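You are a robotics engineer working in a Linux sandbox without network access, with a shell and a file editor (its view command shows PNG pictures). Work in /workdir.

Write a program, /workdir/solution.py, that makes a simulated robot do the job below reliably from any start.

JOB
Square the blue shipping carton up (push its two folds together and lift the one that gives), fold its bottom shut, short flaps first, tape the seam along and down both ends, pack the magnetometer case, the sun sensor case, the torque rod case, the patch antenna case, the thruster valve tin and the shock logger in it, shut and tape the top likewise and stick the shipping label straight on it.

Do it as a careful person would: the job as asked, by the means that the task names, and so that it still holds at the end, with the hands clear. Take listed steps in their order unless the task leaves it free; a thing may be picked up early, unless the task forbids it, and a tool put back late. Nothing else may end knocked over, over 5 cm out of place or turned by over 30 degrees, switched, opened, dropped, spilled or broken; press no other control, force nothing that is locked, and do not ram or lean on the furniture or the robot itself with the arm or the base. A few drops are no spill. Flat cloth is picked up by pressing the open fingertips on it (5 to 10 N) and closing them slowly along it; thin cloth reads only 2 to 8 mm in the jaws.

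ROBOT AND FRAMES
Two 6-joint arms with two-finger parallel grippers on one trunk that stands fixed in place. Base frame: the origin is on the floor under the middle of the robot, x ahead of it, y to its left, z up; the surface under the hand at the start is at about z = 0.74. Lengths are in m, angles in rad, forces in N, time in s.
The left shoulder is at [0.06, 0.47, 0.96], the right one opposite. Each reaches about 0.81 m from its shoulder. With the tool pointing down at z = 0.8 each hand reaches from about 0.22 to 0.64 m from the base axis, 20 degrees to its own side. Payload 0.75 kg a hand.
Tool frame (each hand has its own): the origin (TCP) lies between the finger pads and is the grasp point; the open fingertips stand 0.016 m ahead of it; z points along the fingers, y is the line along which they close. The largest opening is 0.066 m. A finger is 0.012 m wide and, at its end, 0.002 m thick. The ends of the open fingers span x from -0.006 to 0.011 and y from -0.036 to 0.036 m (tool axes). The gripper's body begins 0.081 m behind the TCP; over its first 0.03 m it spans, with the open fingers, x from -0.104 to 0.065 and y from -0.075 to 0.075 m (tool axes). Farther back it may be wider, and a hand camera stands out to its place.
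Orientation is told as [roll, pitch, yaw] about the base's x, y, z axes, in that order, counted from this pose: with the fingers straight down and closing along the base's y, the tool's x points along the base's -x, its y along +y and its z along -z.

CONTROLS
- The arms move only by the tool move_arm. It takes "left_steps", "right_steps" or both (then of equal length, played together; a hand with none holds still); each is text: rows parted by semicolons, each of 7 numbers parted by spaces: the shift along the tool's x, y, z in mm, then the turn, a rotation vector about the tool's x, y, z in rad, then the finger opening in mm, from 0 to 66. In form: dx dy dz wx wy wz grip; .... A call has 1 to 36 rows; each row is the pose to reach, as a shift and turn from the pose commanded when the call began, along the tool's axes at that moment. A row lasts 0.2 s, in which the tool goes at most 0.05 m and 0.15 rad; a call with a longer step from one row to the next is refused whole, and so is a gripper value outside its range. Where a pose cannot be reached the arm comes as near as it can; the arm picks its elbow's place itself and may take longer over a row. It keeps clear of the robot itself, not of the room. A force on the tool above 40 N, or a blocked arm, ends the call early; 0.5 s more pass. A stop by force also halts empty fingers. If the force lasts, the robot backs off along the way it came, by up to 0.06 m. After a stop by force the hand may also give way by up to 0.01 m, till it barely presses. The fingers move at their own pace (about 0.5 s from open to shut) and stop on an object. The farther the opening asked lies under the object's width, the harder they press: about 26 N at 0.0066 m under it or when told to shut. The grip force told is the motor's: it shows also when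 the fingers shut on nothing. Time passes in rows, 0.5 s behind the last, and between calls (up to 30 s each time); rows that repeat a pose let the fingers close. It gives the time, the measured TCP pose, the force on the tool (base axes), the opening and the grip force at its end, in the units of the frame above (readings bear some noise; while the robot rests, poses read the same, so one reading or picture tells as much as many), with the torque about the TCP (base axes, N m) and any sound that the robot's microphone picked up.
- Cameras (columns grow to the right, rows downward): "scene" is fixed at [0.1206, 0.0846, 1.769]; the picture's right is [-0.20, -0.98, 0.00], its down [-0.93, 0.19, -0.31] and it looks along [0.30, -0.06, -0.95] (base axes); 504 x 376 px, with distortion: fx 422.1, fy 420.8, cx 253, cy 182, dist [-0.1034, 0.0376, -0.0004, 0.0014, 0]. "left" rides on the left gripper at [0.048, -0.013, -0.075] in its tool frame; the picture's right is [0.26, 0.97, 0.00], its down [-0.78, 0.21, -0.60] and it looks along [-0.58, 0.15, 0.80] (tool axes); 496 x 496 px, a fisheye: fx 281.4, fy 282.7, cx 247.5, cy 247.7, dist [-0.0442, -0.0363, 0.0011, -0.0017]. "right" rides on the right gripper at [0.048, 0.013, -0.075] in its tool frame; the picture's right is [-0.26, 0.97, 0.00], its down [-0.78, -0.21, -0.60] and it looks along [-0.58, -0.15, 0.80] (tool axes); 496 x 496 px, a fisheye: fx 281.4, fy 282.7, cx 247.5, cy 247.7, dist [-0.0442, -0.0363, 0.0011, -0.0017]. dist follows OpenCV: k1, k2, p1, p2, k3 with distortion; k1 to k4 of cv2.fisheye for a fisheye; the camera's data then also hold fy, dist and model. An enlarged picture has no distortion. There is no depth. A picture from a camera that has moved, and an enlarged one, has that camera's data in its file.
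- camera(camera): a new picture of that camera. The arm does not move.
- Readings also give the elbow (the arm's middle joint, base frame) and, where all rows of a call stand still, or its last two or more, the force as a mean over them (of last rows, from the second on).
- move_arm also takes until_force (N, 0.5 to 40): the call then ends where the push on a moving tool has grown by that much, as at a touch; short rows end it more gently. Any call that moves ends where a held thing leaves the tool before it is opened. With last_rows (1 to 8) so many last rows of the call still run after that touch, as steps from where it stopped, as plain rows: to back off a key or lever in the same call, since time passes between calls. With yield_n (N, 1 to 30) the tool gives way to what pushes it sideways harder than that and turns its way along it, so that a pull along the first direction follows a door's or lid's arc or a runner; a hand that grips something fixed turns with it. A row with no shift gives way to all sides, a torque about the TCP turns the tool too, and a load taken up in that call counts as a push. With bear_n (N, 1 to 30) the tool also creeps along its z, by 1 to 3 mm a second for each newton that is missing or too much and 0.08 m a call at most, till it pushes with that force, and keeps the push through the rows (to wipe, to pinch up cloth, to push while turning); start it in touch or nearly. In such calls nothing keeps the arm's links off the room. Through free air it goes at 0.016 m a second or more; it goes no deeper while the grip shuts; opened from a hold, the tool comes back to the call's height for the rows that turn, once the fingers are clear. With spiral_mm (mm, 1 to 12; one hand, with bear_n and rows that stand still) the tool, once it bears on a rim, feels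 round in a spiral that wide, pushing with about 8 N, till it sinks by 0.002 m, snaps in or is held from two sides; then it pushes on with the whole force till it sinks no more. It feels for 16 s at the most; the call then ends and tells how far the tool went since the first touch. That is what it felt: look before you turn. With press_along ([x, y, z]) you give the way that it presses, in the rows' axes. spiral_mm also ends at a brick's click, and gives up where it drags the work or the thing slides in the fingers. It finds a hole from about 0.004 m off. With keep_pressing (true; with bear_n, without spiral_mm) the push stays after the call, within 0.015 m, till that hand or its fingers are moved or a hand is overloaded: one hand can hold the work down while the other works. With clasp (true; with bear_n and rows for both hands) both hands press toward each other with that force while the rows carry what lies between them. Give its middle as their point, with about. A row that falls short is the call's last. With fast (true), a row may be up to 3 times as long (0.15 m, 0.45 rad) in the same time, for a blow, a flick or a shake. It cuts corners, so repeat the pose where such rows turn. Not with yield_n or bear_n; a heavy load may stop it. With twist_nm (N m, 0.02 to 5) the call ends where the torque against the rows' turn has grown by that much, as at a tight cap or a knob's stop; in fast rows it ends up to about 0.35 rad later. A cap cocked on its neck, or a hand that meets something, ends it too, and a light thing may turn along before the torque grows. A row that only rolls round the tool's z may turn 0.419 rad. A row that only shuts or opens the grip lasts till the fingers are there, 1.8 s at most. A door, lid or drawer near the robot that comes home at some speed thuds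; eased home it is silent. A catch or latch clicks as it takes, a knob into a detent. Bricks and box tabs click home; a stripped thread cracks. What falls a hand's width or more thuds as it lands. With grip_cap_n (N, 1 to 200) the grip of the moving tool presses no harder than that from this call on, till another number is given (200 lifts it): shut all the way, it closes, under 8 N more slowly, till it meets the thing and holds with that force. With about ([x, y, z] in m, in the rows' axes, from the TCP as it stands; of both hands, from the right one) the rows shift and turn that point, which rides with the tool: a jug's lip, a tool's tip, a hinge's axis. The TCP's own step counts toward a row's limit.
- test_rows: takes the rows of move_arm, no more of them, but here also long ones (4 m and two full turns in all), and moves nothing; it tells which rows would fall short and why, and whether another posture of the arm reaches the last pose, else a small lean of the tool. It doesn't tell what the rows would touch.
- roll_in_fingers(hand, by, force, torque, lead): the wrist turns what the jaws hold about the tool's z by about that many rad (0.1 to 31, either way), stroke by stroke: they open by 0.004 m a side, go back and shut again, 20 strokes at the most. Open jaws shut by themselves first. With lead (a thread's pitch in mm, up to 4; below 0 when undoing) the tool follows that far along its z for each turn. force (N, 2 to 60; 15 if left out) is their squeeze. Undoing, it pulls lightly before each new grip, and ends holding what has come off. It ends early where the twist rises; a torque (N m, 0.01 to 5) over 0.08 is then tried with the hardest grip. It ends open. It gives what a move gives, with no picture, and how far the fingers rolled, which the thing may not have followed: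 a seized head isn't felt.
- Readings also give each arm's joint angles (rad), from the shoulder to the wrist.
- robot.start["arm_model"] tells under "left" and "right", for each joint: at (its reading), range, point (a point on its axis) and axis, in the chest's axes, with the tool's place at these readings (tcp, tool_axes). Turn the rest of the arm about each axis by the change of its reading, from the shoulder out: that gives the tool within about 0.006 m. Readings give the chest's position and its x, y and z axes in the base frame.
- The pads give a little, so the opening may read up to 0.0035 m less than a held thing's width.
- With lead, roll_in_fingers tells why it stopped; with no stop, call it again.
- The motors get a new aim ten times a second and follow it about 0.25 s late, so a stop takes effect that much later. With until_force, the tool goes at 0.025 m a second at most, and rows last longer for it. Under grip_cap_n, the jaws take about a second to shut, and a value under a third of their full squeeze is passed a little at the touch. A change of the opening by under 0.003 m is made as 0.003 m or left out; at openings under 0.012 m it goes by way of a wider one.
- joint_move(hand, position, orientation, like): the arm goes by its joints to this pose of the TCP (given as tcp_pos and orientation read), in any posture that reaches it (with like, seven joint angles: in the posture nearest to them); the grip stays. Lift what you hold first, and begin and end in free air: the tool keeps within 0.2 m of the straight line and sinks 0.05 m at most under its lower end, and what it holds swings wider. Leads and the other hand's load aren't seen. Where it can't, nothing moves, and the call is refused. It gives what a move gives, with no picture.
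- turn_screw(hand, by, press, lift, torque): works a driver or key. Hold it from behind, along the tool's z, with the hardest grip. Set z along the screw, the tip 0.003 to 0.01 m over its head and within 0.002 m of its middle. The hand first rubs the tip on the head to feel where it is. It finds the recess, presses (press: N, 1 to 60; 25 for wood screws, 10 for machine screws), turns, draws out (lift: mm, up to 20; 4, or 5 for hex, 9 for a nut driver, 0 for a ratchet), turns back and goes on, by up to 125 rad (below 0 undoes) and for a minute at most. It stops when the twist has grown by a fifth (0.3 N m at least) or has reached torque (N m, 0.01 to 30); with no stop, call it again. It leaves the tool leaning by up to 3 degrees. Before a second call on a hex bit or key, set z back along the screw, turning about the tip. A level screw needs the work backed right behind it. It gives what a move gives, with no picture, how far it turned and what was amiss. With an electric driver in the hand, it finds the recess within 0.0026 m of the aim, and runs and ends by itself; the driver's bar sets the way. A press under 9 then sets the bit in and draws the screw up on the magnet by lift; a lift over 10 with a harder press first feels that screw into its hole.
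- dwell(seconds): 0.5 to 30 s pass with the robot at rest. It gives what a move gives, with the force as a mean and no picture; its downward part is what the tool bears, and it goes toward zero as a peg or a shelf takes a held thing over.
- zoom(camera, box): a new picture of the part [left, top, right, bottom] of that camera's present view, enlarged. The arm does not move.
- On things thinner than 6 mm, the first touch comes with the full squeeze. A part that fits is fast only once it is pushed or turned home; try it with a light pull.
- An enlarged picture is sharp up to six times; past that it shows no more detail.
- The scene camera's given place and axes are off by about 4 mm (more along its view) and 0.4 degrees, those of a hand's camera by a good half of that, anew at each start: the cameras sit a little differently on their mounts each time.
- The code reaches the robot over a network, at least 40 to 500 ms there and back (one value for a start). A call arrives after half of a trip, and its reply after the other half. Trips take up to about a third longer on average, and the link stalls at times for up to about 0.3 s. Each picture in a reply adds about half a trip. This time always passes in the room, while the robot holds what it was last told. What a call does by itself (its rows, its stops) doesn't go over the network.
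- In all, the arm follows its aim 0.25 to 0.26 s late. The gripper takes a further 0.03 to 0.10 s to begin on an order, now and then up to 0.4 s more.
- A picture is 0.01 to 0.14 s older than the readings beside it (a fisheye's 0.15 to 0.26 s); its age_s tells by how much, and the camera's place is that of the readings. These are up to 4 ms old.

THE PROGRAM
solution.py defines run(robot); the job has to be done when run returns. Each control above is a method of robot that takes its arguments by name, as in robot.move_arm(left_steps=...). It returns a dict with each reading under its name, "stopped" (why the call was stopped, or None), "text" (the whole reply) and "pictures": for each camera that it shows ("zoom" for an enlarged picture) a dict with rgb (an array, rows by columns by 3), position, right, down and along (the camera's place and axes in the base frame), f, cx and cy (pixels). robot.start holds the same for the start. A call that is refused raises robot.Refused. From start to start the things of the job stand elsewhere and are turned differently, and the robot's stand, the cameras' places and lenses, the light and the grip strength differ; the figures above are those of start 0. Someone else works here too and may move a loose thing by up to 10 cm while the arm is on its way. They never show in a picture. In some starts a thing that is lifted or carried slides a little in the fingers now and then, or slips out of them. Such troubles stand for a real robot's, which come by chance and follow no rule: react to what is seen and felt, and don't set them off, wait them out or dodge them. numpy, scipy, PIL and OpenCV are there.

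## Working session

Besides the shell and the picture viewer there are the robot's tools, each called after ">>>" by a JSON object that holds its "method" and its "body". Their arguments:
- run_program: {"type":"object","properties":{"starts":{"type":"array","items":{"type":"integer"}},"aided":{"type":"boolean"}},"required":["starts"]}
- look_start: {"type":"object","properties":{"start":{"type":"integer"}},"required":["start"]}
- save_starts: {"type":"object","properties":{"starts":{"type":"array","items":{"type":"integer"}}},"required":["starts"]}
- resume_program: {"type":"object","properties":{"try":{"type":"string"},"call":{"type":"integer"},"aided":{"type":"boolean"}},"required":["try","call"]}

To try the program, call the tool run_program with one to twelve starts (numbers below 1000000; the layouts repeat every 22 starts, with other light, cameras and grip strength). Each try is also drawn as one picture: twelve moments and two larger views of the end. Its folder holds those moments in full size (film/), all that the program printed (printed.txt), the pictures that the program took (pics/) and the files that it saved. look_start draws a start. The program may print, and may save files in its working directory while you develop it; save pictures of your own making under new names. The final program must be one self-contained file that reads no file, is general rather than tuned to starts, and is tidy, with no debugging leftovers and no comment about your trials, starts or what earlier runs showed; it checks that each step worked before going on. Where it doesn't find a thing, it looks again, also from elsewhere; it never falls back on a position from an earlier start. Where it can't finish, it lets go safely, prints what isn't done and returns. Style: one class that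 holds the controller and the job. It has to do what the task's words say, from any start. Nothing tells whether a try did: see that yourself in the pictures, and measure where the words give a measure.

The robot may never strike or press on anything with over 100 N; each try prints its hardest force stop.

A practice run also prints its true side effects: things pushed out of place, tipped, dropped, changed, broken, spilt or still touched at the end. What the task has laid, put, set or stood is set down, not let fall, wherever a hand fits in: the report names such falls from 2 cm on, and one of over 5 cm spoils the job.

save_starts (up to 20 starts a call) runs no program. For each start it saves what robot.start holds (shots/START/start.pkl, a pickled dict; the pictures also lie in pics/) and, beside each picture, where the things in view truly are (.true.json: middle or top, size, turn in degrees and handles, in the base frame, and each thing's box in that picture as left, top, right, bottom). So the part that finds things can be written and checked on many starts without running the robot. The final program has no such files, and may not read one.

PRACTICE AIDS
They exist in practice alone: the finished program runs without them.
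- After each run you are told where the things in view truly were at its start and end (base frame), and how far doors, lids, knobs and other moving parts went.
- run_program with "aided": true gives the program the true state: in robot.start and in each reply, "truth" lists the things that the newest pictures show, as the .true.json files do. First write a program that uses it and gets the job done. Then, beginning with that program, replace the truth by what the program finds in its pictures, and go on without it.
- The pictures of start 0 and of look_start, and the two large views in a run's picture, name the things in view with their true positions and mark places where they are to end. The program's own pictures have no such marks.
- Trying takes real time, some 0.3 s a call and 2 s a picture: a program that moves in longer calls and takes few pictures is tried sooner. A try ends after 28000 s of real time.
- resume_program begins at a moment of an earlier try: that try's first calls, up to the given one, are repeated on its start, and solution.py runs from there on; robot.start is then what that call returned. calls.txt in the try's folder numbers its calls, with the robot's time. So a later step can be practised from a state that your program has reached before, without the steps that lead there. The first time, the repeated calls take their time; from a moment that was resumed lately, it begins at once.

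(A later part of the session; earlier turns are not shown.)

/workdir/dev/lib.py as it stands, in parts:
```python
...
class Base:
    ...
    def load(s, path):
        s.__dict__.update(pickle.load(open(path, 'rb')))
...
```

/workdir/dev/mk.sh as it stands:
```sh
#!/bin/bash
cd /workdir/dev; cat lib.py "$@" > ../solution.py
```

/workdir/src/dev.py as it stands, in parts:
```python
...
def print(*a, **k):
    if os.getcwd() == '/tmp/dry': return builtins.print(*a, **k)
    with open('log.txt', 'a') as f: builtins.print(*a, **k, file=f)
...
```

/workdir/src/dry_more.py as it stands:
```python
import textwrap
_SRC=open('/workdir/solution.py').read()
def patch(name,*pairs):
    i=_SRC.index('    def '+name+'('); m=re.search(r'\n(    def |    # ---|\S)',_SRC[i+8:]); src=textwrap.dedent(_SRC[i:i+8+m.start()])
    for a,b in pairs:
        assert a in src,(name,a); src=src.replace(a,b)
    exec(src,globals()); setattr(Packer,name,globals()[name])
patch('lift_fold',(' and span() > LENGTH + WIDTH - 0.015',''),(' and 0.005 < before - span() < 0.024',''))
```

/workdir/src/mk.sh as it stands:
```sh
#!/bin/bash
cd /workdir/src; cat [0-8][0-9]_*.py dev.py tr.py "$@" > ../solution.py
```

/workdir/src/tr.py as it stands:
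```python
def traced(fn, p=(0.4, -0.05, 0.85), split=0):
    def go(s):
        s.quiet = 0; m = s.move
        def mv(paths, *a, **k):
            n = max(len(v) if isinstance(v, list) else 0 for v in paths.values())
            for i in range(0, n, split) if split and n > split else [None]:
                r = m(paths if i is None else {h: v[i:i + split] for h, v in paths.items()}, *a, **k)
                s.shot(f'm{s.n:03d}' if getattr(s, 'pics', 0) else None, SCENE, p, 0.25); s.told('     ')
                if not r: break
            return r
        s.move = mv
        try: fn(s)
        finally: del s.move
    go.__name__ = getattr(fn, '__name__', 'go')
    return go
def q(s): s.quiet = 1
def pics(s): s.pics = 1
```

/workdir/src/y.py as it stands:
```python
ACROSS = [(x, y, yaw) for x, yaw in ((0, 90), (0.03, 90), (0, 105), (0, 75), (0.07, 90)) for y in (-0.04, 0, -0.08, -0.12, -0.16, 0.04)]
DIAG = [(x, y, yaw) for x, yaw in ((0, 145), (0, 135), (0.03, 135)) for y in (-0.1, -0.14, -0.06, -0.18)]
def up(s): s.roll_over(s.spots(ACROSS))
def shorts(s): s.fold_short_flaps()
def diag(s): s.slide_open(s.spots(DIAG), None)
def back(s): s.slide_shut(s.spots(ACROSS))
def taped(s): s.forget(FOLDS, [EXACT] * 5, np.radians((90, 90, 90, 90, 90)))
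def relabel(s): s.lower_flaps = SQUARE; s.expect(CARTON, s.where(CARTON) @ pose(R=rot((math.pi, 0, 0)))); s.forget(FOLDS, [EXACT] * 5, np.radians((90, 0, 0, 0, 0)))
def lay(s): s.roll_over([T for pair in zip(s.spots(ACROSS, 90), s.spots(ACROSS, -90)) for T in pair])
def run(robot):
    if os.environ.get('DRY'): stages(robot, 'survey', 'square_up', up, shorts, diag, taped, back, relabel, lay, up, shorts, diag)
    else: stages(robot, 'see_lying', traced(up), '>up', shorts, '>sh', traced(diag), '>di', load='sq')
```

```bash
cd /workdir/src; cat old/x1.py old/x2.py old/x7.py old/x8.py old/xg.py old/x9.py old/x10.py
```

```text
def run(robot):
    s = Dev(robot); d = pickle.load(open('/workdir/runs/035_start2/d5.pkl', 'rb')); s.n = d['n']; s.truth = d['truth']; s.scene = d['scene']
    for h in HANDS: s.sent[h] = backed(pose(*d['cmd'][h]), -TIP); s.grip[h] = d['grip'][h] / 1000
    s.calibration[:12] = np.radians([1.4, -0.5, 0.2, -4.1, -0.3, -1.0, -0.4, 0, -0.2, -0.4, 1.6, 1.5])
    C = vec(0.388, -0.035, 0.927); ex = heading(rad(-36)); eb = np.cross(UP, ex); u = -ex
    s.move({RIGHT: (s.aim(RIGHT), 0.04)}, rest=2); s.move({RIGHT: shifted(s.aim(RIGHT), UP * 0.06)}); s.show()
    def W(h, phi, out=0):
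        n, lean = (-eb, 25) if h == LEFT else (eb, 0)
        t = rad(np.interp(phi, [0, 90], [40, 30])); f = rad(phi); z = (n * math.sin(t) - UP * math.cos(t)) * math.cos(rad(lean)) - u * math.sin(rad(lean))
        dd = n * math.sin(f) + UP * math.cos(f); m = -n * math.cos(f) + UP * math.sin(f)
        return facing(C - n * 0.087 + u * 0.03 + dd * np.interp(phi, [0, 90], [0.065, 0.05]) + m * (0.004 + out), z, x=u)
    for h in HANDS:
        s.move({h: shifted(s.aim(h), UP * (1.06 - s.aim(h)[2, 3]) + unit(SHOULDER[h] - C) * 0.06)})
        s.swing(h, shifted(W(h, 0, 0.07), UP * 0.05), 0); s.show(); s.move({h: W(h, 0, 0.03)}); s.show()
    s.move({h: [W(h, f) for f in range(0, 46, 5)] for h in HANDS}, speed=0.05); s.rep('a')
    s.move({h: [W(h, f) for f in range(50, 91, 5)] + [W(h, 90, -0.008)] for h in HANDS}, speed=0.05); s.rep('b'); s.save('d6')
    R = facing(C, -UP * math.cos(rad(40)) - u * math.sin(rad(40)), x=u); T0 = s.aim(LEFT); t1 = C + u * 0.06; t1[2] = T0[2, 3]
    def S(t):
        Q = blend(T0, R, t); Q[:3, 3] = T0[:3, 3] + (t1 - T0[:3, 3]) * t + UP * 0.033 * t * abs(Q[2, 1]); return Q, OPEN * t
    s.move({RIGHT: shifted(s.aim(RIGHT), -u * 0.1)}, speed=0.05); s.rep('c')
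    s.move({LEFT: [S(t) for t in np.linspace(0.1, 1, 10)]}, speed=0.05); s.show(); s.move({RIGHT: shifted(s.aim(RIGHT), UP * 0.1 - eb * 0.08)}); s.rep('s'); s.save('d7')
ROLLER=vec(0.137,-0.05,0)
def run(robot):
    s = Dev(robot); s.load('/workdir/runs/037_start2/d7.pkl')
    G = upright((0.442, -0.338, 0.769), rad(5))
    s.H = facing((-0.05, -0.018, -0.017), -UP, x=(1, 0, 0)); T = G @ s.H
    s.move({RIGHT: shifted(s.aim(RIGHT), vec(0, -0.1, 0.02))})
    near = vec(0.3, 0, 2, 0, 1, -2.8); print(solve(RIGHT, T, near))
    s.swing(RIGHT, backed(T, 0.2), 0.05, near); s.move({RIGHT: backed(T, 0.06)}); s.show(); s.shot('h0', RIGHT)
    s.move({RIGHT: T}, speed=0.05); s.show(); s.set_grip({RIGHT: 0}, grip_cap_n=10); s.shot('h1', RIGHT); s.rep('a', G[:3, 3]); s.save('g0')
    nose = apply(G, (0.145, -0.05, -0.029)); pad = backed(T, TIP)[:3, 3]
    def A(b): return shifted(T, apply(turned(pose(), G[:3, 1] * rad(b), nose), pad) - pad)
    s.move({RIGHT: [A(b) for b in (10, 20)]}, speed=0.05); s.rep(None, G[:3, 3])
    s.move({RIGHT: [A(b) for b in (30, 38)]}, speed=0.05); s.rep('b', G[:3, 3]);  s.set_grip({RIGHT: 0}, grip_cap_n=200); s.show()
    s.move({RIGHT: shifted(A(38), UP * 0.1)}, speed=0.05); s.shot('h2', RIGHT); s.rep('c', G[:3, 3]); s.call('dwell', seconds=5); s.rep(None, G[:3, 3]); s.save('g1')
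def run(robot):
    s = Dev(robot); s.restore('/workdir/runs/044_start2/t4.pkl'); C, u = s.C, s.u; w = -np.cross(UP, u)
    W = lambda a, b, t=0: gunpose(C + u * a + UP * b - w * 0.002, u, rad(t)) @ s.H
    s.move({RIGHT: [W(0.116, -0.055, 60)]}, speed=0.02); s.show()
    for t in range(55, 29, -5):
        s.move({RIGHT: [W(0.116 + max(0, 45 - t) * 0.0004, -0.055, t)]}, speed=0.02); s.show(str(t))
    s.move({RIGHT: W(0.17, -0.05, 40)}, speed=0.02); s.rep('b', C + u * 0.125 - UP * 0.03, 0.06)
    s.move({RIGHT: [W(0.165, 0.03, 35)]}, speed=0.02)
    s.move({LEFT: [shifted(s.aim(LEFT), UP * 0.08), shifted(s.aim(LEFT), UP * 0.1 + w * 0.15)]}); s.rep(None, C, 0.2)
    s.move({RIGHT: [W(0.05, 0.05, 20), W(-0.1, 0.05, 0)]}, speed=0.05)
    s.save('t5')
    G = upright((0.442, -0.338, 0.769), rad(5)); T = G @ facing((-0.05, -0.018, -0.017), -UP, x=(1, 0, 0))
    nose = apply(G, (0.145, -0.05, -0.029)); pad = backed(T, TIP)[:3, 3]
    def A(b): return shifted(T, apply(turned(pose(), G[:3, 1] * rad(b), nose), pad) - pad)
    T0 = shifted(A(38), vec(-0.06, 0, 0.2))
    s.move({RIGHT: facing(T0[:3, 3], -UP, x=np.cross(UP, u))}); s.swing(RIGHT, T0, near=vec(0.3, 0, 2, 0, 1, -2.8)); s.rep(None)
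    s.move({RIGHT: shifted(A(38), UP * 0.02)}, speed=0.08); s.move({RIGHT: A(37)}, speed=0.03); s.rep('c', G[:3, 3])
    s.set_grip({RIGHT: 0}, grip_cap_n=10); s.load[RIGHT] = NO_LOAD
    s.move({RIGHT: [A(b) for b in (30, 20)]}, speed=0.05); s.rep(None, G[:3, 3])
    s.move({RIGHT: [A(b) for b in (10, 0)]}, speed=0.05); s.rep(None, G[:3, 3])
    s.set_grip({RIGHT: 0.05}, grip_cap_n=200); s.move({RIGHT: backed(T, 0.15)}); s.rep('d', G[:3, 3]); s.save('t6')
    T = facing(C - u * 0.26 - w * 0.1 + UP * 0.06, -UP + u * 0.3 + w * 0.2, x=-u - w * 0.5); print(solve(RIGHT, T)); s.swing(RIGHT, T); s.shot('e', RIGHT); s.save('t7')
def run(robot):
    s = Dev(robot); s.restore('/workdir/runs/039_start2/t0.pkl'); C, u = s.C, s.u; w = -np.cross(UP, u); D = []
    s.load = {LEFT: NO_LOAD, RIGHT: (0.3, apply(inverse(s.H), (0.02, -0.005, -0.005)))}
    W = lambda a, b, t=0: gunpose(C + u * a + UP * b - w * 0.001, u, rad(t)) @ s.H
    def log():
        for h in HANDS: D.append((h, solve(h, s.sent[h], s.joints[h]), s.read_joints(h), s.joints[h], np.r_[s.reading[h + '_force'], s.reading[h + '_ft_torque']], s.side[h].copy()))
    def go(*k, sp=0.02):
        s.move({RIGHT: [W(*x) for x in k]}, speed=sp, rest=2); log(); r = apply(inverse(s.H), ROLLER)
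        print(s.n, k[-1], np.round(np.array([u, w, UP]) @ (apply(s.at(RIGHT), r) - apply(s.aim(RIGHT), r)) * 1000), np.round((s.sent[RIGHT][2, 3] - s.read_pose(RIGHT)[2, 3]) * 1000))
    log(); s.move({LEFT: shifted(s.aim(LEFT), -UP * 0.012)}, speed=0.03)
    go((-0.16, -0.045, -15), sp=0.04); go((-0.14, -0.045, -15))
    for a in (-0.13, -0.125, -0.12, -0.115, -0.11): go((a, -0.045, -15))
    for b in (-0.03, -0.015): go((-0.11, b, -15))
    go((-0.115, 0.0, -15), (-0.118, 0.008, -15)); go((-0.11, 0.003, -15))
    for a in (-0.09, -0.07, -0.05, -0.03, -0.01): go((a, 0.0, -15 + (a + 0.11) * 150))
    s.rep('e', C - u * 0.08, 0.14); s.save('t1')
    s.move({LEFT: [shifted(s.aim(LEFT), UP * 0.05), (shifted(s.aim(LEFT), UP * 0.06 + w * 0.1), 0.04)]}); log()
    L = facing(C + w * 0.062 + u * 0.0, -UP * math.cos(rad(40)) - w * math.sin(rad(40)) - u * 0.1, y=u); L = L if L[:3, 0] @ w < 0 else L @ pose(R=rot(UP * math.pi))
    s.move({LEFT: shifted(L, UP * 0.04)}); log(); s.move({LEFT: shifted(L, -UP * 0.012)}, speed=0.04); log(); s.move({LEFT: shifted(L, -UP * 0.018)}, speed=0.04)
    for a in (0.02, 0.05, 0.08, 0.11): go((a, 0.002, (a + 0.01) * 400))
    go((0.125, 0.002, 55), (0.132, -0.002, 60)); go((0.125, -0.008, 60))
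    for b in (-0.015, -0.03, -0.045): go((0.114, b, 60))
    s.save('t2')
    for t in (45, 35, 25): go((0.116 + max(0, 45 - t) * 0.0003, -0.045, t))
    go((0.122, -0.06, 25)); go((0.17, -0.06, 45))
    s.rep('f', C + u * 0.125 - UP * 0.03, 0.12); pickle.dump(D, open('D.pkl', 'wb'))
ROLLER=vec(0.141,-0.05,0)
def gunpose(at,u,tau):
    x=-UP*math.cos(tau)-u*math.sin(tau); T=facing((0,0,0),np.cross(UP,u),x=x); T[:3,3]=at-T[:3,:3]@ROLLER; return T
def run(robot):
    s = Dev(robot); s.restore('/workdir/runs/048_start2/t7.pkl')
    d = heading(rad(24)); Lc = vec(0.696, -0.345, 0.815); E = Lc - d * 0.057; side = np.cross(UP, d)
    def P(a, b, p): return facing(E + d * a + UP * b, d * math.cos(rad(p)) - UP * math.sin(rad(p)), x=side)
    s.move({RIGHT: shifted(s.aim(RIGHT), vec(-0.05, -0.1, 0.03))})
    T = P(-0.06, 0.06, 35); print(solve(RIGHT, T)); s.swing(RIGHT, T, 0.066); s.shot('a', RIGHT)
    s.move({RIGHT: P(-0.035, 0.01, 35)}); s.show(); s.shot('b', RIGHT); s.rep('c', E, 0.12); s.save('l0')
    s.move({RIGHT: (P(-0.01, 0.0, 35), 0.024)}); s.move({RIGHT: P(0.012, -0.003, 35)}, speed=0.03); s.show(); s.shot('d', RIGHT)
    s.set_grip({RIGHT: 0}); s.show(); s.shot('e', RIGHT); print(s.truth['shipping label'])
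    s.move({RIGHT: P(0.0, 0.02, 35)}, speed=0.03); s.show(); s.shot('f', RIGHT); print(s.truth['shipping label'])
    s.move({RIGHT: P(-0.03, 0.07, 35)}, speed=0.03); s.show(); s.shot('g', RIGHT); print(s.truth['shipping label'])
    s.move({RIGHT: P(-0.1, 0.14, 35)}, speed=0.05); s.show(); s.shot('h', RIGHT); s.rep('i', E + UP * 0.1 - d * 0.05, 0.16); print(s.truth['shipping label']); s.save('l1')
def run(robot):
    s = Dev(robot); s.restore('/workdir/runs/051_start2/l1.pkl')
    u = heading(rad(147)); w = -np.cross(UP, u); C = vec(0.389, -0.041, 0.9285); Lc = C - w * 0.042; F = Lc + u * 0.057
    def P(h, p=25, back=0): return facing(F - u * (math.sqrt(0.01 - h * h) + back) + UP * h, u * math.cos(rad(p)) - UP * math.sin(rad(p)), x=np.cross(UP, u))
    def rep(n=None):
        s.show(); s.shot(n, 'scene', Lc, 0.1); t = s.truth['shipping label']; print('  label', np.round(np.array([u, w, UP]) @ (np.array(t['centre']) - Lc) * 1000), t['yaw'], t['tilt'], t['foot_top_z'])
    s.swing(RIGHT, facing((0.5, -0.36, 1.08), vec(0.5, 0.5, -0.7), x=(-1, 1, 0)), near=s.joints[RIGHT] * vec(1, 1, 1, -1, -2, 0)); print(s.joints[RIGHT])
    T = shifted(P(0.06), UP * 0.03); q = solve(RIGHT, T); print(q, s.joints[RIGHT]); s.swing(RIGHT, T); rep('a')
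    s.move({RIGHT: P(0.06)}, speed=0.04); rep()
    s.move({RIGHT: [P(h) for h in (0.05, 0.04, 0.03)]}, speed=0.03); rep()
    s.move({RIGHT: [P(h) for h in (0.02, 0.012)]}, speed=0.03); rep('b'); s.shot('b2', RIGHT); s.save('l2')
    z = -UP * math.cos(rad(40)) - unit(w + u * 0.6) * math.sin(rad(40)); Q = lambda a, h: facing(Lc + u * a + UP * h, z, x=u)
    s.swing(LEFT, Q(0.038, 0.05), 0); s.move({LEFT: [Q(0.038, -0.008)]}, speed=0.04); rep('c')
    s.move({LEFT: [Q(0.038, 0.02), Q(0.005, 0.02), Q(0.005, -0.008)]}, speed=0.04); rep()
    s.set_grip({RIGHT: 0.012}); rep('d')
    s.move({RIGHT: P(0.012, 25, 0.03)}, speed=0.03); rep('e'); s.move({RIGHT: P(0.04, 35, 0.045)}, speed=0.05); rep()
    s.move({LEFT: [Q(0.005, 0.03), Q(-0.038, 0.03), Q(-0.038, -0.008)]}, speed=0.04); rep(); s.move({LEFT: Q(0.08, 0.1)}); rep('f'); s.shot('g', RIGHT); s.save('l3')
```

```bash
cd /workdir/src; ./mk.sh y.py; for n in 7 14; do WHYS=3 WHY=4 BACK=8 ./dry.py $n | cut -c1-230 | tail -24; done
```

```text
== survey
== square_up
  easiest reach the folds [0.035, 28, -45, 0, 0, 0] {'l': (0.99, [-0.7, 0.3, 2.3, -0.9, 0.5, 0.3])}
  easiest reach the folds [0.035, 28, -45, 0, 0, 0] {'r': (0.62, [0.4, 0.7, 1.5, 0.6, 0.8, 0.2])}
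  easiest reach the folds [0.035, 28, -45, 0.11, 0, 1] {'l': (0.99, [-0.7, 0.3, 2.3, -0.9, 0.5, 0.3])}
  easiest reach the folds [0.035, 28, 0, 0.11, 0, 1] {'r': (0.83, [0.4, 0.8, 1.0, 0.5, 1.4, -0.3])}
== up
Traceback (most recent call last):
  File "<string>", line 1339, in stages
  File "<string>", line 1391, in up
  File "<string>", line 1138, in roll_over
  File "<string>", line 1203, in carry
  File "<string>", line 956, in approach
  File "<string>", line 1191, in plan
Failed: there is no way to move the carton

dry end 7 99.59999999999998
== survey
== square_up
  easiest reach the folds [0, 28, 0, 0, 0, 0] {'l': (0.99, [-0.7, 0.3, 2.3, -1.0, 0.3, -0.0])}
  easiest reach the folds [0.035, 20, -45, 0, 0, 0] {'r': (0.36, [0.5, 0.3, 2.1, 0.4, 0.5, 0.7])}
  easiest reach the folds [0, 28, 0, 0.083, 0, 1] {'l': (0.99, [-0.7, 0.3, 2.3, -1.0, 0.3, -0.0])}
  easiest reach the folds [0, 28, 0, 0.083, 0, 1] {'r': (0.99, [0.4, 0.4, 1.8, 0.6, 1.0, -0.2])}
== up
Traceback (most recent call last):
  File "<string>", line 1339, in stages
  File "<string>", line 1391, in up
  File "<string>", line 1138, in roll_over
  File "<string>", line 1203, in carry
  File "<string>", line 956, in approach
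  File "<string>", line 1191, in plan
Failed: there is no way to move the carton

dry end 14 94.19999999999999
```

```bash
cd /workdir/src; for n in 7 14; do WHYS=2 WHY=6 BACK=8 ./dry.py $n | cut -c1-250 | grep why; done; python3 - <<'E'
import pickle
L=pickle.load(open('/workdir/dev/layouts.pkl','rb'))
for k in sorted(L): print(k, {n[:4]:(tuple(round(float(x),2) for x in v) if hasattr(v,'__len__') else round(v,2)) for n,v in L[k].items()})
E
```

```text
0 {'cart': (0.39, -0.02, -96.0), 'magn': (0.53, 0.23, -41.0), 'sun ': (0.58, 0.08, 87.0), 'torq': (0.4, 0.36, -23.0), 'patc': (0.44, 0.16, 100.0), 'thru': (0.3, 0.32, 8.0), 'shoc': (0.33, 0.21, 44.0), 'ship': (0.66, -0.36, -92.0), 'tape': (0.42, -0.41, 26.0), 'edge': np.float64(0.2), 'foot': (0.66, 0.03, 0.09)}
1 {'cart': (0.4, -0.06, -87.0), 'magn': (0.59, 0.08, 91.0), 'sun ': (0.31, 0.21, -7.0), 'torq': (0.45, 0.35, 1.0), 'patc': (0.41, 0.18, 110.0), 'thru': (0.5, 0.23, -138.0), 'shoc': (0.32, 0.35, 152.0), 'ship': (0.68, -0.47, -72.0), 'tape': (0.44, -0.49, 20.0), 'edge': np.float64(0.19), 'foot': (0.65, -0.08, -0.03)}
2 {'cart': (0.42, 0.07, -103.0), 'magn': (0.37, 0.31, 64.0), 'sun ': (0.61, 0.26, -177.0), 'torq': (0.67, 0.43, -19.0), 'patc': (0.53, 0.29, 175.0), 'thru': (0.45, 0.32, -95.0), 'shoc': (0.41, 0.51, -163.0), 'ship': (0.7, -0.34, -66.0), 'tape': (0.44, -0.34, 5.0), 'edge': np.float64(0.24), 'foot': (0.65, -0.02, 0.0)}
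3 {'magn': (0.64, 0.16, -96.0), 'sun ': (0.37, 0.18, 133.0), 'torq': (0.57, 0.3, 88.0), 'patc': (0.5, 0.31, -145.0), 'thru': (0.65, 0.27, 103.0), 'shoc': (0.38, 0.39, -32.0), 'ship': (0.73, -0.4, -90.0), 'cart': (0.41, -0.06, -90.0), 'tape': (0.5, -0.41, 4.0), 'edge': np.float64(0.3), 'foot': (0.71, 0.0, 0.0)}
4 {'cart': (0.35, 0.01, -77.0), 'magn': (0.45, 0.35, 130.0), 'sun ': (0.29, 0.36, -83.0), 'torq': (0.65, 0.19, -94.0), 'patc': (0.43, 0.25, -99.0), 'thru': (0.58, 0.3, -6.0), 'shoc': (0.37, 0.47, 113.0), 'ship': (0.73, -0.36, -74.0), 'tape': (0.48, -0.36, -8.0), 'edge': np.float64(0.25), 'foot': (0.71, 0.0, 0.0)}
5 {'cart': (0.36, 0.02, -89.0), 'magn': (0.48, 0.21, -82.0), 'sun ': (0.45, 0.36, 106.0), 'torq': (0.59, 0.18, -20.0), 'patc': (0.49, 0.46, 139.0), 'thru': (0.39, 0.24, 4.0), 'shoc': (0.35, 0.34, 145.0), 'ship': (0.73, -0.32, -91.0), 'tape': (0.47, -0.43, -14.0), 'edge': np.float64(0.25), 'foot': (0.71, 0.0, 0.0)}
6 {'cart': (0.42, 0.06, -85.0), 'magn': (0.49, 0.46, 11.0), 'sun ': (0.3, 0.26, 77.0), 'torq': (0.52, 0.31, -170.0), 'patc': (0.65, 0.38, 22.0), 'thru': (0.38, 0.25, -108.0), 'shoc': (0.35, 0.38, -54.0), 'ship': (0.76, -0.32, -128.0), 'tape': (0.46, -0.39, 20.0), 'edge': np.float64(0.25), 'foot': (0.69, 0.07, 0.0)}
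7 {'cart': (0.38, 0.07, -55.0), 'magn': (0.31, 0.27, -166.0), 'sun ': (0.55, 0.36, 92.0), 'torq': (0.55, 0.22, 79.0), 'patc': (0.64, 0.18, -129.0), 'thru': (0.35, 0.48, 112.0), 'shoc': (0.29, 0.36, 60.0), 'ship': (0.67, -0.31, -101.0), 'tape': (0.44, -0.35, 26.0), 'edge': np.float64(0.24), 'foot': (0.71, 0.0, 0.0)}
8 {'cart': (0.4, -0.04, -89.0), 'magn': (0.55, 0.17, 115.0), 'sun ': (0.29, 0.32, 84.0), 'torq': (0.38, 0.16, 129.0), 'patc': (0.48, 0.29, 128.0), 'thru': (0.37, 0.38, -117.0), 'shoc': (0.28, 0.19, 113.0), 'ship': (0.68, -0.42, -109.0), 'tape': (0.4, -0.46, 22.0), 'edge': np.float64(0.2), 'foot': (0.71, 0.02, 0.0)}
9 {'cart': (0.35, -0.08, -73.0), 'magn': (0.57, -0.04, -29.0), 'sun ': (0.44, 0.15, 23.0), 'torq': (0.39, 0.32, -88.0), 'patc': (0.53, 0.33, 83.0), 'thru': (0.59, 0.19, 72.0), 'shoc': (0.43, 0.23, 7.0), 'ship': (0.69, -0.4, -109.0), 'tape': (0.44, -0.47, 12.0), 'edge': np.float64(0.25), 'foot': (0.71, -0.07, 0.0)}
10 {'cart': (0.35, -0.07, -84.0), 'magn': (0.65, -0.11, -83.0), 'sun ': (0.37, 0.16, -116.0), 'torq': (0.55, 0.07, -58.0), 'patc': (0.47, 0.32, 87.0), 'thru': (0.65, 0.14, 45.0), 'shoc': (0.54, 0.19, -88.0), 'ship': (0.68, -0.49, -106.0), 'tape': (0.45, -0.49, 12.0), 'edge': np.float64(0.25), 'foot': (0.71, 0.0, 0.0)}
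11 {'cart': (0.36, 0.02, -90.0), 'magn': (0.54, 0.26, 8.0), 'sun ': (0.3, 0.27, 49.0), 'torq': (0.59, 0.07, -15.0), 'patc': (0.32, 0.37, -156.0), 'thru': (0.58, 0.16, 120.0), 'shoc': (0.41, 0.26, 60.0), 'ship': (0.75, -0.35, -60.0), 'tape': (0.49, -0.34, 0.0), 'edge': np.float64(0.18), 'foot': (0.71, 0.0, 0.0)}
12 {'cart': (0.42, 0.06, -90.0), 'magn': (0.66, 0.28, -92.0), 'sun ': (0.51, 0.26, -75.0), 'torq': (0.6, 0.08, 78.0), 'patc': (0.41, 0.41, 53.0), 'thru': (0.54, 0.41, -114.0), 'shoc': (0.29, 0.42, 98.0), 'ship': (0.69, -0.35, -90.0), 'tape': (0.44, -0.37, 2.0), 'edge': np.float64(0.25), 'foot': (0.72, 0.01, 0.0)}
13 {'cart': (0.42, -0.14, -90.0), 'magn': (0.44, 0.09, -1.0), 'sun ': (0.28, 0.02, 94.0), 'torq': (0.68, -0.18, 80.0), 'patc': (0.6, -0.08, 155.0), 'thru': (0.55, 0.23, 157.0), 'shoc': (0.47, 0.23, 51.0), 'ship': (0.69, -0.55, -90.0), 'tape': (0.45, -0.58, 4.0), 'edge': np.float64(0.26), 'foot': (0.71, -0.19, 0.0)}
14 {'cart': (0.35, 0.04, -75.0), 'magn': (0.56, 0.06, -70.0), 'sun ': (0.38, 0.26, -149.0), 'torq': (0.48, 0.34, 107.0), 'patc': (0.61, 0.17, -87.0), 'thru': (0.63, 0.35, 150.0), 'shoc': (0.37, 0.36, -15.0), 'ship': (0.73, -0.35, -64.0), 'tape': (0.43, -0.31, -4.0), 'edge': np.float64(0.25), 'foot': (0.71, 0.0, 0.0)}
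15 {'cart': (0.41, 0.02, -92.0), 'magn': (0.41, 0.21, -92.0), 'sun ': (0.32, 0.28, -23.0), 'torq': (0.59, 0.13, -102.0), 'patc': (0.43, 0.3, -161.0), 'thru': (0.58, 0.31, -88.0), 'shoc': (0.39, 0.39, 103.0), 'ship': (0.67, -0.36, -60.0), 'tape': (0.43, -0.39, -2.0), 'edge': np.float64(0.25), 'foot': (0.72, 0.02, -0.05)}
16 {'cart': (0.42, -0.1, -82.0), 'magn': (0.43, 0.31, -99.0), 'sun ': (0.38, 0.14, -87.0), 'torq': (0.48, 0.12, 68.0), 'patc': (0.62, -0.07, 44.0), 'thru': (0.3, 0.21, -136.0), 'shoc': (0.64, 0.11, 110.0), 'ship': (0.65, -0.51, -89.0), 'tape': (0.44, -0.59, 6.0), 'edge': np.float64(0.26), 'foot': (0.72, -0.12, 0.1)}
17 {'cart': (0.5, -0.07, -78.0), 'magn': (0.48, 0.4, 148.0), 'sun ': (0.3, 0.1, -88.0), 'torq': (0.5, 0.19, 58.0), 'patc': (0.37, 0.24, 124.0), 'thru': (0.57, 0.3, -62.0), 'shoc': (0.38, 0.4, -60.0), 'ship': (0.68, -0.43, -72.0), 'tape': (0.45, -0.49, 33.0), 'edge': np.float64(0.26), 'foot': (0.68, -0.08, -0.04)}
18 {'cart': (0.39, -0.01, -91.0), 'magn': (0.47, 0.16, -173.0), 'sun ': (0.51, 0.27, 82.0), 'torq': (0.6, 0.14, 38.0), 'patc': (0.33, 0.39, -32.0), 'thru': (0.62, 0.33, -165.0), 'shoc': (0.38, 0.21, -49.0), 'ship': (0.77, -0.4, -67.0), 'tape': (0.5, -0.43, 20.0), 'edge': np.float64(0.25), 'foot': (0.77, -0.03, 0.1)}
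19 {'cart': (0.42, 0.06, -90.0), 'magn': (0.6, 0.33, -18.0), 'sun ': (0.32, 0.26, -2.0), 'torq': (0.62, 0.22, -130.0), 'patc': (0.44, 0.4, 171.0), 'thru': (0.58, 0.42, 146.0), 'shoc': (0.42, 0.29, 76.0), 'ship': (0.69, -0.35, -90.0), 'tape': (0.44, -0.38, 2.0), 'edge': np.float64(0.25), 'foot': (0.71, 0.0, 0.0)}
```

```bash
cd /workdir/src; for n in 7 14 8; do WHYS=2 WHY=6 BACK=9 ./dry.py $n | cut -c1-250 | grep 'why\|==' ; done
```

```text
== survey
== square_up
== up
   why T right {'room': 9, 'reach': 9, 'bend': 9, 'gap': (9, ''), 'lost': 0} || {'room': 9, 'reach': 9, 'bend': 9, 'gap': (9, ''), 'lost': 0}
   why T right 
   why T right 
   why T right {'room': 9, 'reach': 9, 'bend': 9, 'gap': (9, ''), 'lost': 0} || {'room': 9, 'reach': 9, 'bend': 9, 'gap': (9, ''), 'lost': 0}
   why T right 
   why T right 
== survey
== square_up
== up
   why T right {'room': (0.29), 'reach': (0.209), 'bend': (1.31), 'gap': ((-0.001), 'tape g', 0)} || {'room': (0.45), 'reach': (0.209), 'bend': (1.45), 'gap': ((-0.001), 'tape g', 0), 'lost': 4}
   why T right {'room': (0.04), 'reach': (0.178), 'bend': (1.54), 'gap': ((-0.001), 'tape g', 0), 'lost': 5} || {'room': (0.22), 'reach': (0.178), 'bend': (1.46), 'gap': ((-0.001), 'tape g', 0)}
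   why T right {'room': (0.04), 'reach': (0.144), 'bend': (1.65), 'gap': ((-0.001), 'tape g', 0), 'lost': 5} || {'room': (0.13), 'reach': (0.144), 'bend': (1.6), 'gap': ((-0.001), 'tape g', 0)}
   why T right {'room': (0.29), 'reach': (0.209), 'bend': (1.25), 'gap': ((-0.001), 'tape g', 0)} || {'room': (0.45), 'reach': (0.209), 'bend': (1.43), 'gap': ((-0.001), 'tape g', 0), 'lost': 4}
   why T right {'room': (0.41), 'reach': (0.178), 'bend': (1.55), 'gap': ((-0.001), 'tape g', 0), 'lost': 4} || {'room': (0.22), 'reach': (0.178), 'bend': (1.4), 'gap': ((-0.001), 'tape g', 0)}
   why T right {'room': (0.35), 'reach': (0.144), 'bend': (1.65), 'gap': ((-0.001), 'tape g', 0), 'lost': 4} || {'room': (0.13), 'reach': (0.144), 'bend': (1.55), 'gap': ((-0.001), 'tape g', 0)}
== survey
== square_up
== up
   why T right {'room': (0.27), 'reach': (0.256), 'bend': (1.31), 'gap': ((-0.001), 'tape g', 0)} || {'room': (0.06), 'reach': (0.272), 'bend': (1.35), 'gap': ((-0.001), 'tape g', 0), 'lost': 5}
   why T right {'room': (0.08), 'reach': (0.244), 'bend': (1.5), 'gap': ((-0.001), 'tape g', 0), 'lost': 5} || {'room': (0.23), 'reach': (0.244), 'bend': (1.46), 'gap': ((-0.001), 'tape g', 0)}
   why T right {'room': (0.09), 'reach': (0.21), 'bend': (1.63), 'gap': ((-0.001), 'tape g', 0), 'lost': 5} || {'room': (0.16), 'reach': (0.21), 'bend': (1.6), 'gap': ((-0.001), 'tape g', 0)}
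   why T left {'room': (0.05), 'reach': (0.15), 'bend': (1.26), 'gap': ((0.027), 'torque', 0), 'lost': 5} || {'room': (0.36), 'reach': (0.15), 'bend': (1.26), 'gap': ((-0.008), 'table', 8)}
   why T left {'room': (0.05), 'reach': (0.175), 'bend': (1.19), 'gap': ((0.027), 'torque', 0), 'lost': 5} || {'room': (0.41), 'reach': (0.175), 'bend': (1.19), 'gap': ((0.014), 'table', 7)}
   why T left {'room': (0.05), 'reach': (0.196), 'bend': (1.07), 'gap': ((0.027), 'torque', 0), 'lost': 5} || {'room': (0.44), 'reach': (0.196), 'bend': (1.07), 'gap': ((0.027), 'torque', 0)}
```

```bash
cd /workdir/src; for n in 7 8; do WHYS=2 WHY=7 BACK=9 ./dry.py $n | cut -c1-250 | grep 'why' | sed "s/[(){}',]//g"; done
```

```text
   why T right room: 9 reach: 9 bend: 9 gap: 9  lost: 0 || room: 9 reach: 9 bend: 9 gap: 9  lost: 0
   why T right 
   why T right 
   why T right 
   why T right 
   why T right room: 9 reach: 9 bend: 9 gap: 9  lost: 0 || room: 9 reach: 9 bend: 9 gap: 9  lost: 0
   why T right room: 9 reach: 9 bend: 9 gap: 9  lost: 0 || room: 9 reach: 9 bend: 9 gap: 9  lost: 0
   why T right 
   why T right 
   why T right 
   why T right 
   why T right room: 9 reach: 9 bend: 9 gap: 9  lost: 0 || room: 9 reach: 9 bend: 9 gap: 9  lost: 0
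   why T right room: 0.27 reach: 0.256 bend: 1.31 gap: -0.001 tape g 0 || room: 0.06 reach: 0.272 bend: 1.35 gap: -0.001 tape g 0 lost: 5
   why T right room: 0.42 reach: 0.21 bend: 1.6 gap: -0.008 table 8 || room: 0.09 reach: 0.21 bend: 1.63 gap: -0.001 tape g 0 lost: 5
   why T right room: 0.08 reach: 0.244 bend: 1.5 gap: -0.001 tape g 0 lost: 5 || room: 0.23 reach: 0.244 bend: 1.46 gap: -0.001 tape g 0
   why T right room: 0.51 reach: 0.244 bend: 1.46 gap: -0.001 tape g 0 || room: 0.08 reach: 0.244 bend: 1.5 gap: -0.001 tape g 0 lost: 5
   why T right room: 0.09 reach: 0.21 bend: 1.63 gap: -0.001 tape g 0 lost: 5 || room: 0.16 reach: 0.21 bend: 1.6 gap: -0.001 tape g 0
   why T right room: 0.06 reach: 0.272 bend: 1.35 gap: -0.001 tape g 0 lost: 5 || room: 0.55 reach: 0.256 bend: 1.31 gap: -0.001 tape g 0
   why T left room: 0.05 reach: 0.15 bend: 1.26 gap: 0.027 torque 0 lost: 5 || room: 0.36 reach: 0.15 bend: 1.26 gap: -0.008 table 8
   why T left room: 0.44 reach: 0.196 bend: 1.07 gap: 0.027 torque 0 || room: 0.05 reach: 0.196 bend: 1.07 gap: 0.027 torque 0 lost: 5
   why T left room: 0.05 reach: 0.175 bend: 1.19 gap: 0.027 torque 0 lost: 5 || room: 0.41 reach: 0.175 bend: 1.19 gap: 0.014 table 7
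   why T left room: 0.36 reach: 0.175 bend: 1.19 gap: 0.027 torque 0 || room: 0.05 reach: 0.175 bend: 1.19 gap: 0.027 torque 0 lost: 5
   why T left room: 0.05 reach: 0.196 bend: 1.07 gap: 0.027 torque 0 lost: 5 || room: 0.44 reach: 0.196 bend: 1.07 gap: 0.027 torque 0
   why T left room: 0.21 reach: 0.15 bend: 1.26 gap: 0.023 thrust 8 || room: 0.05 reach: 0.15 bend: 1.26 gap: 0.027 torque 0 lost: 5
```

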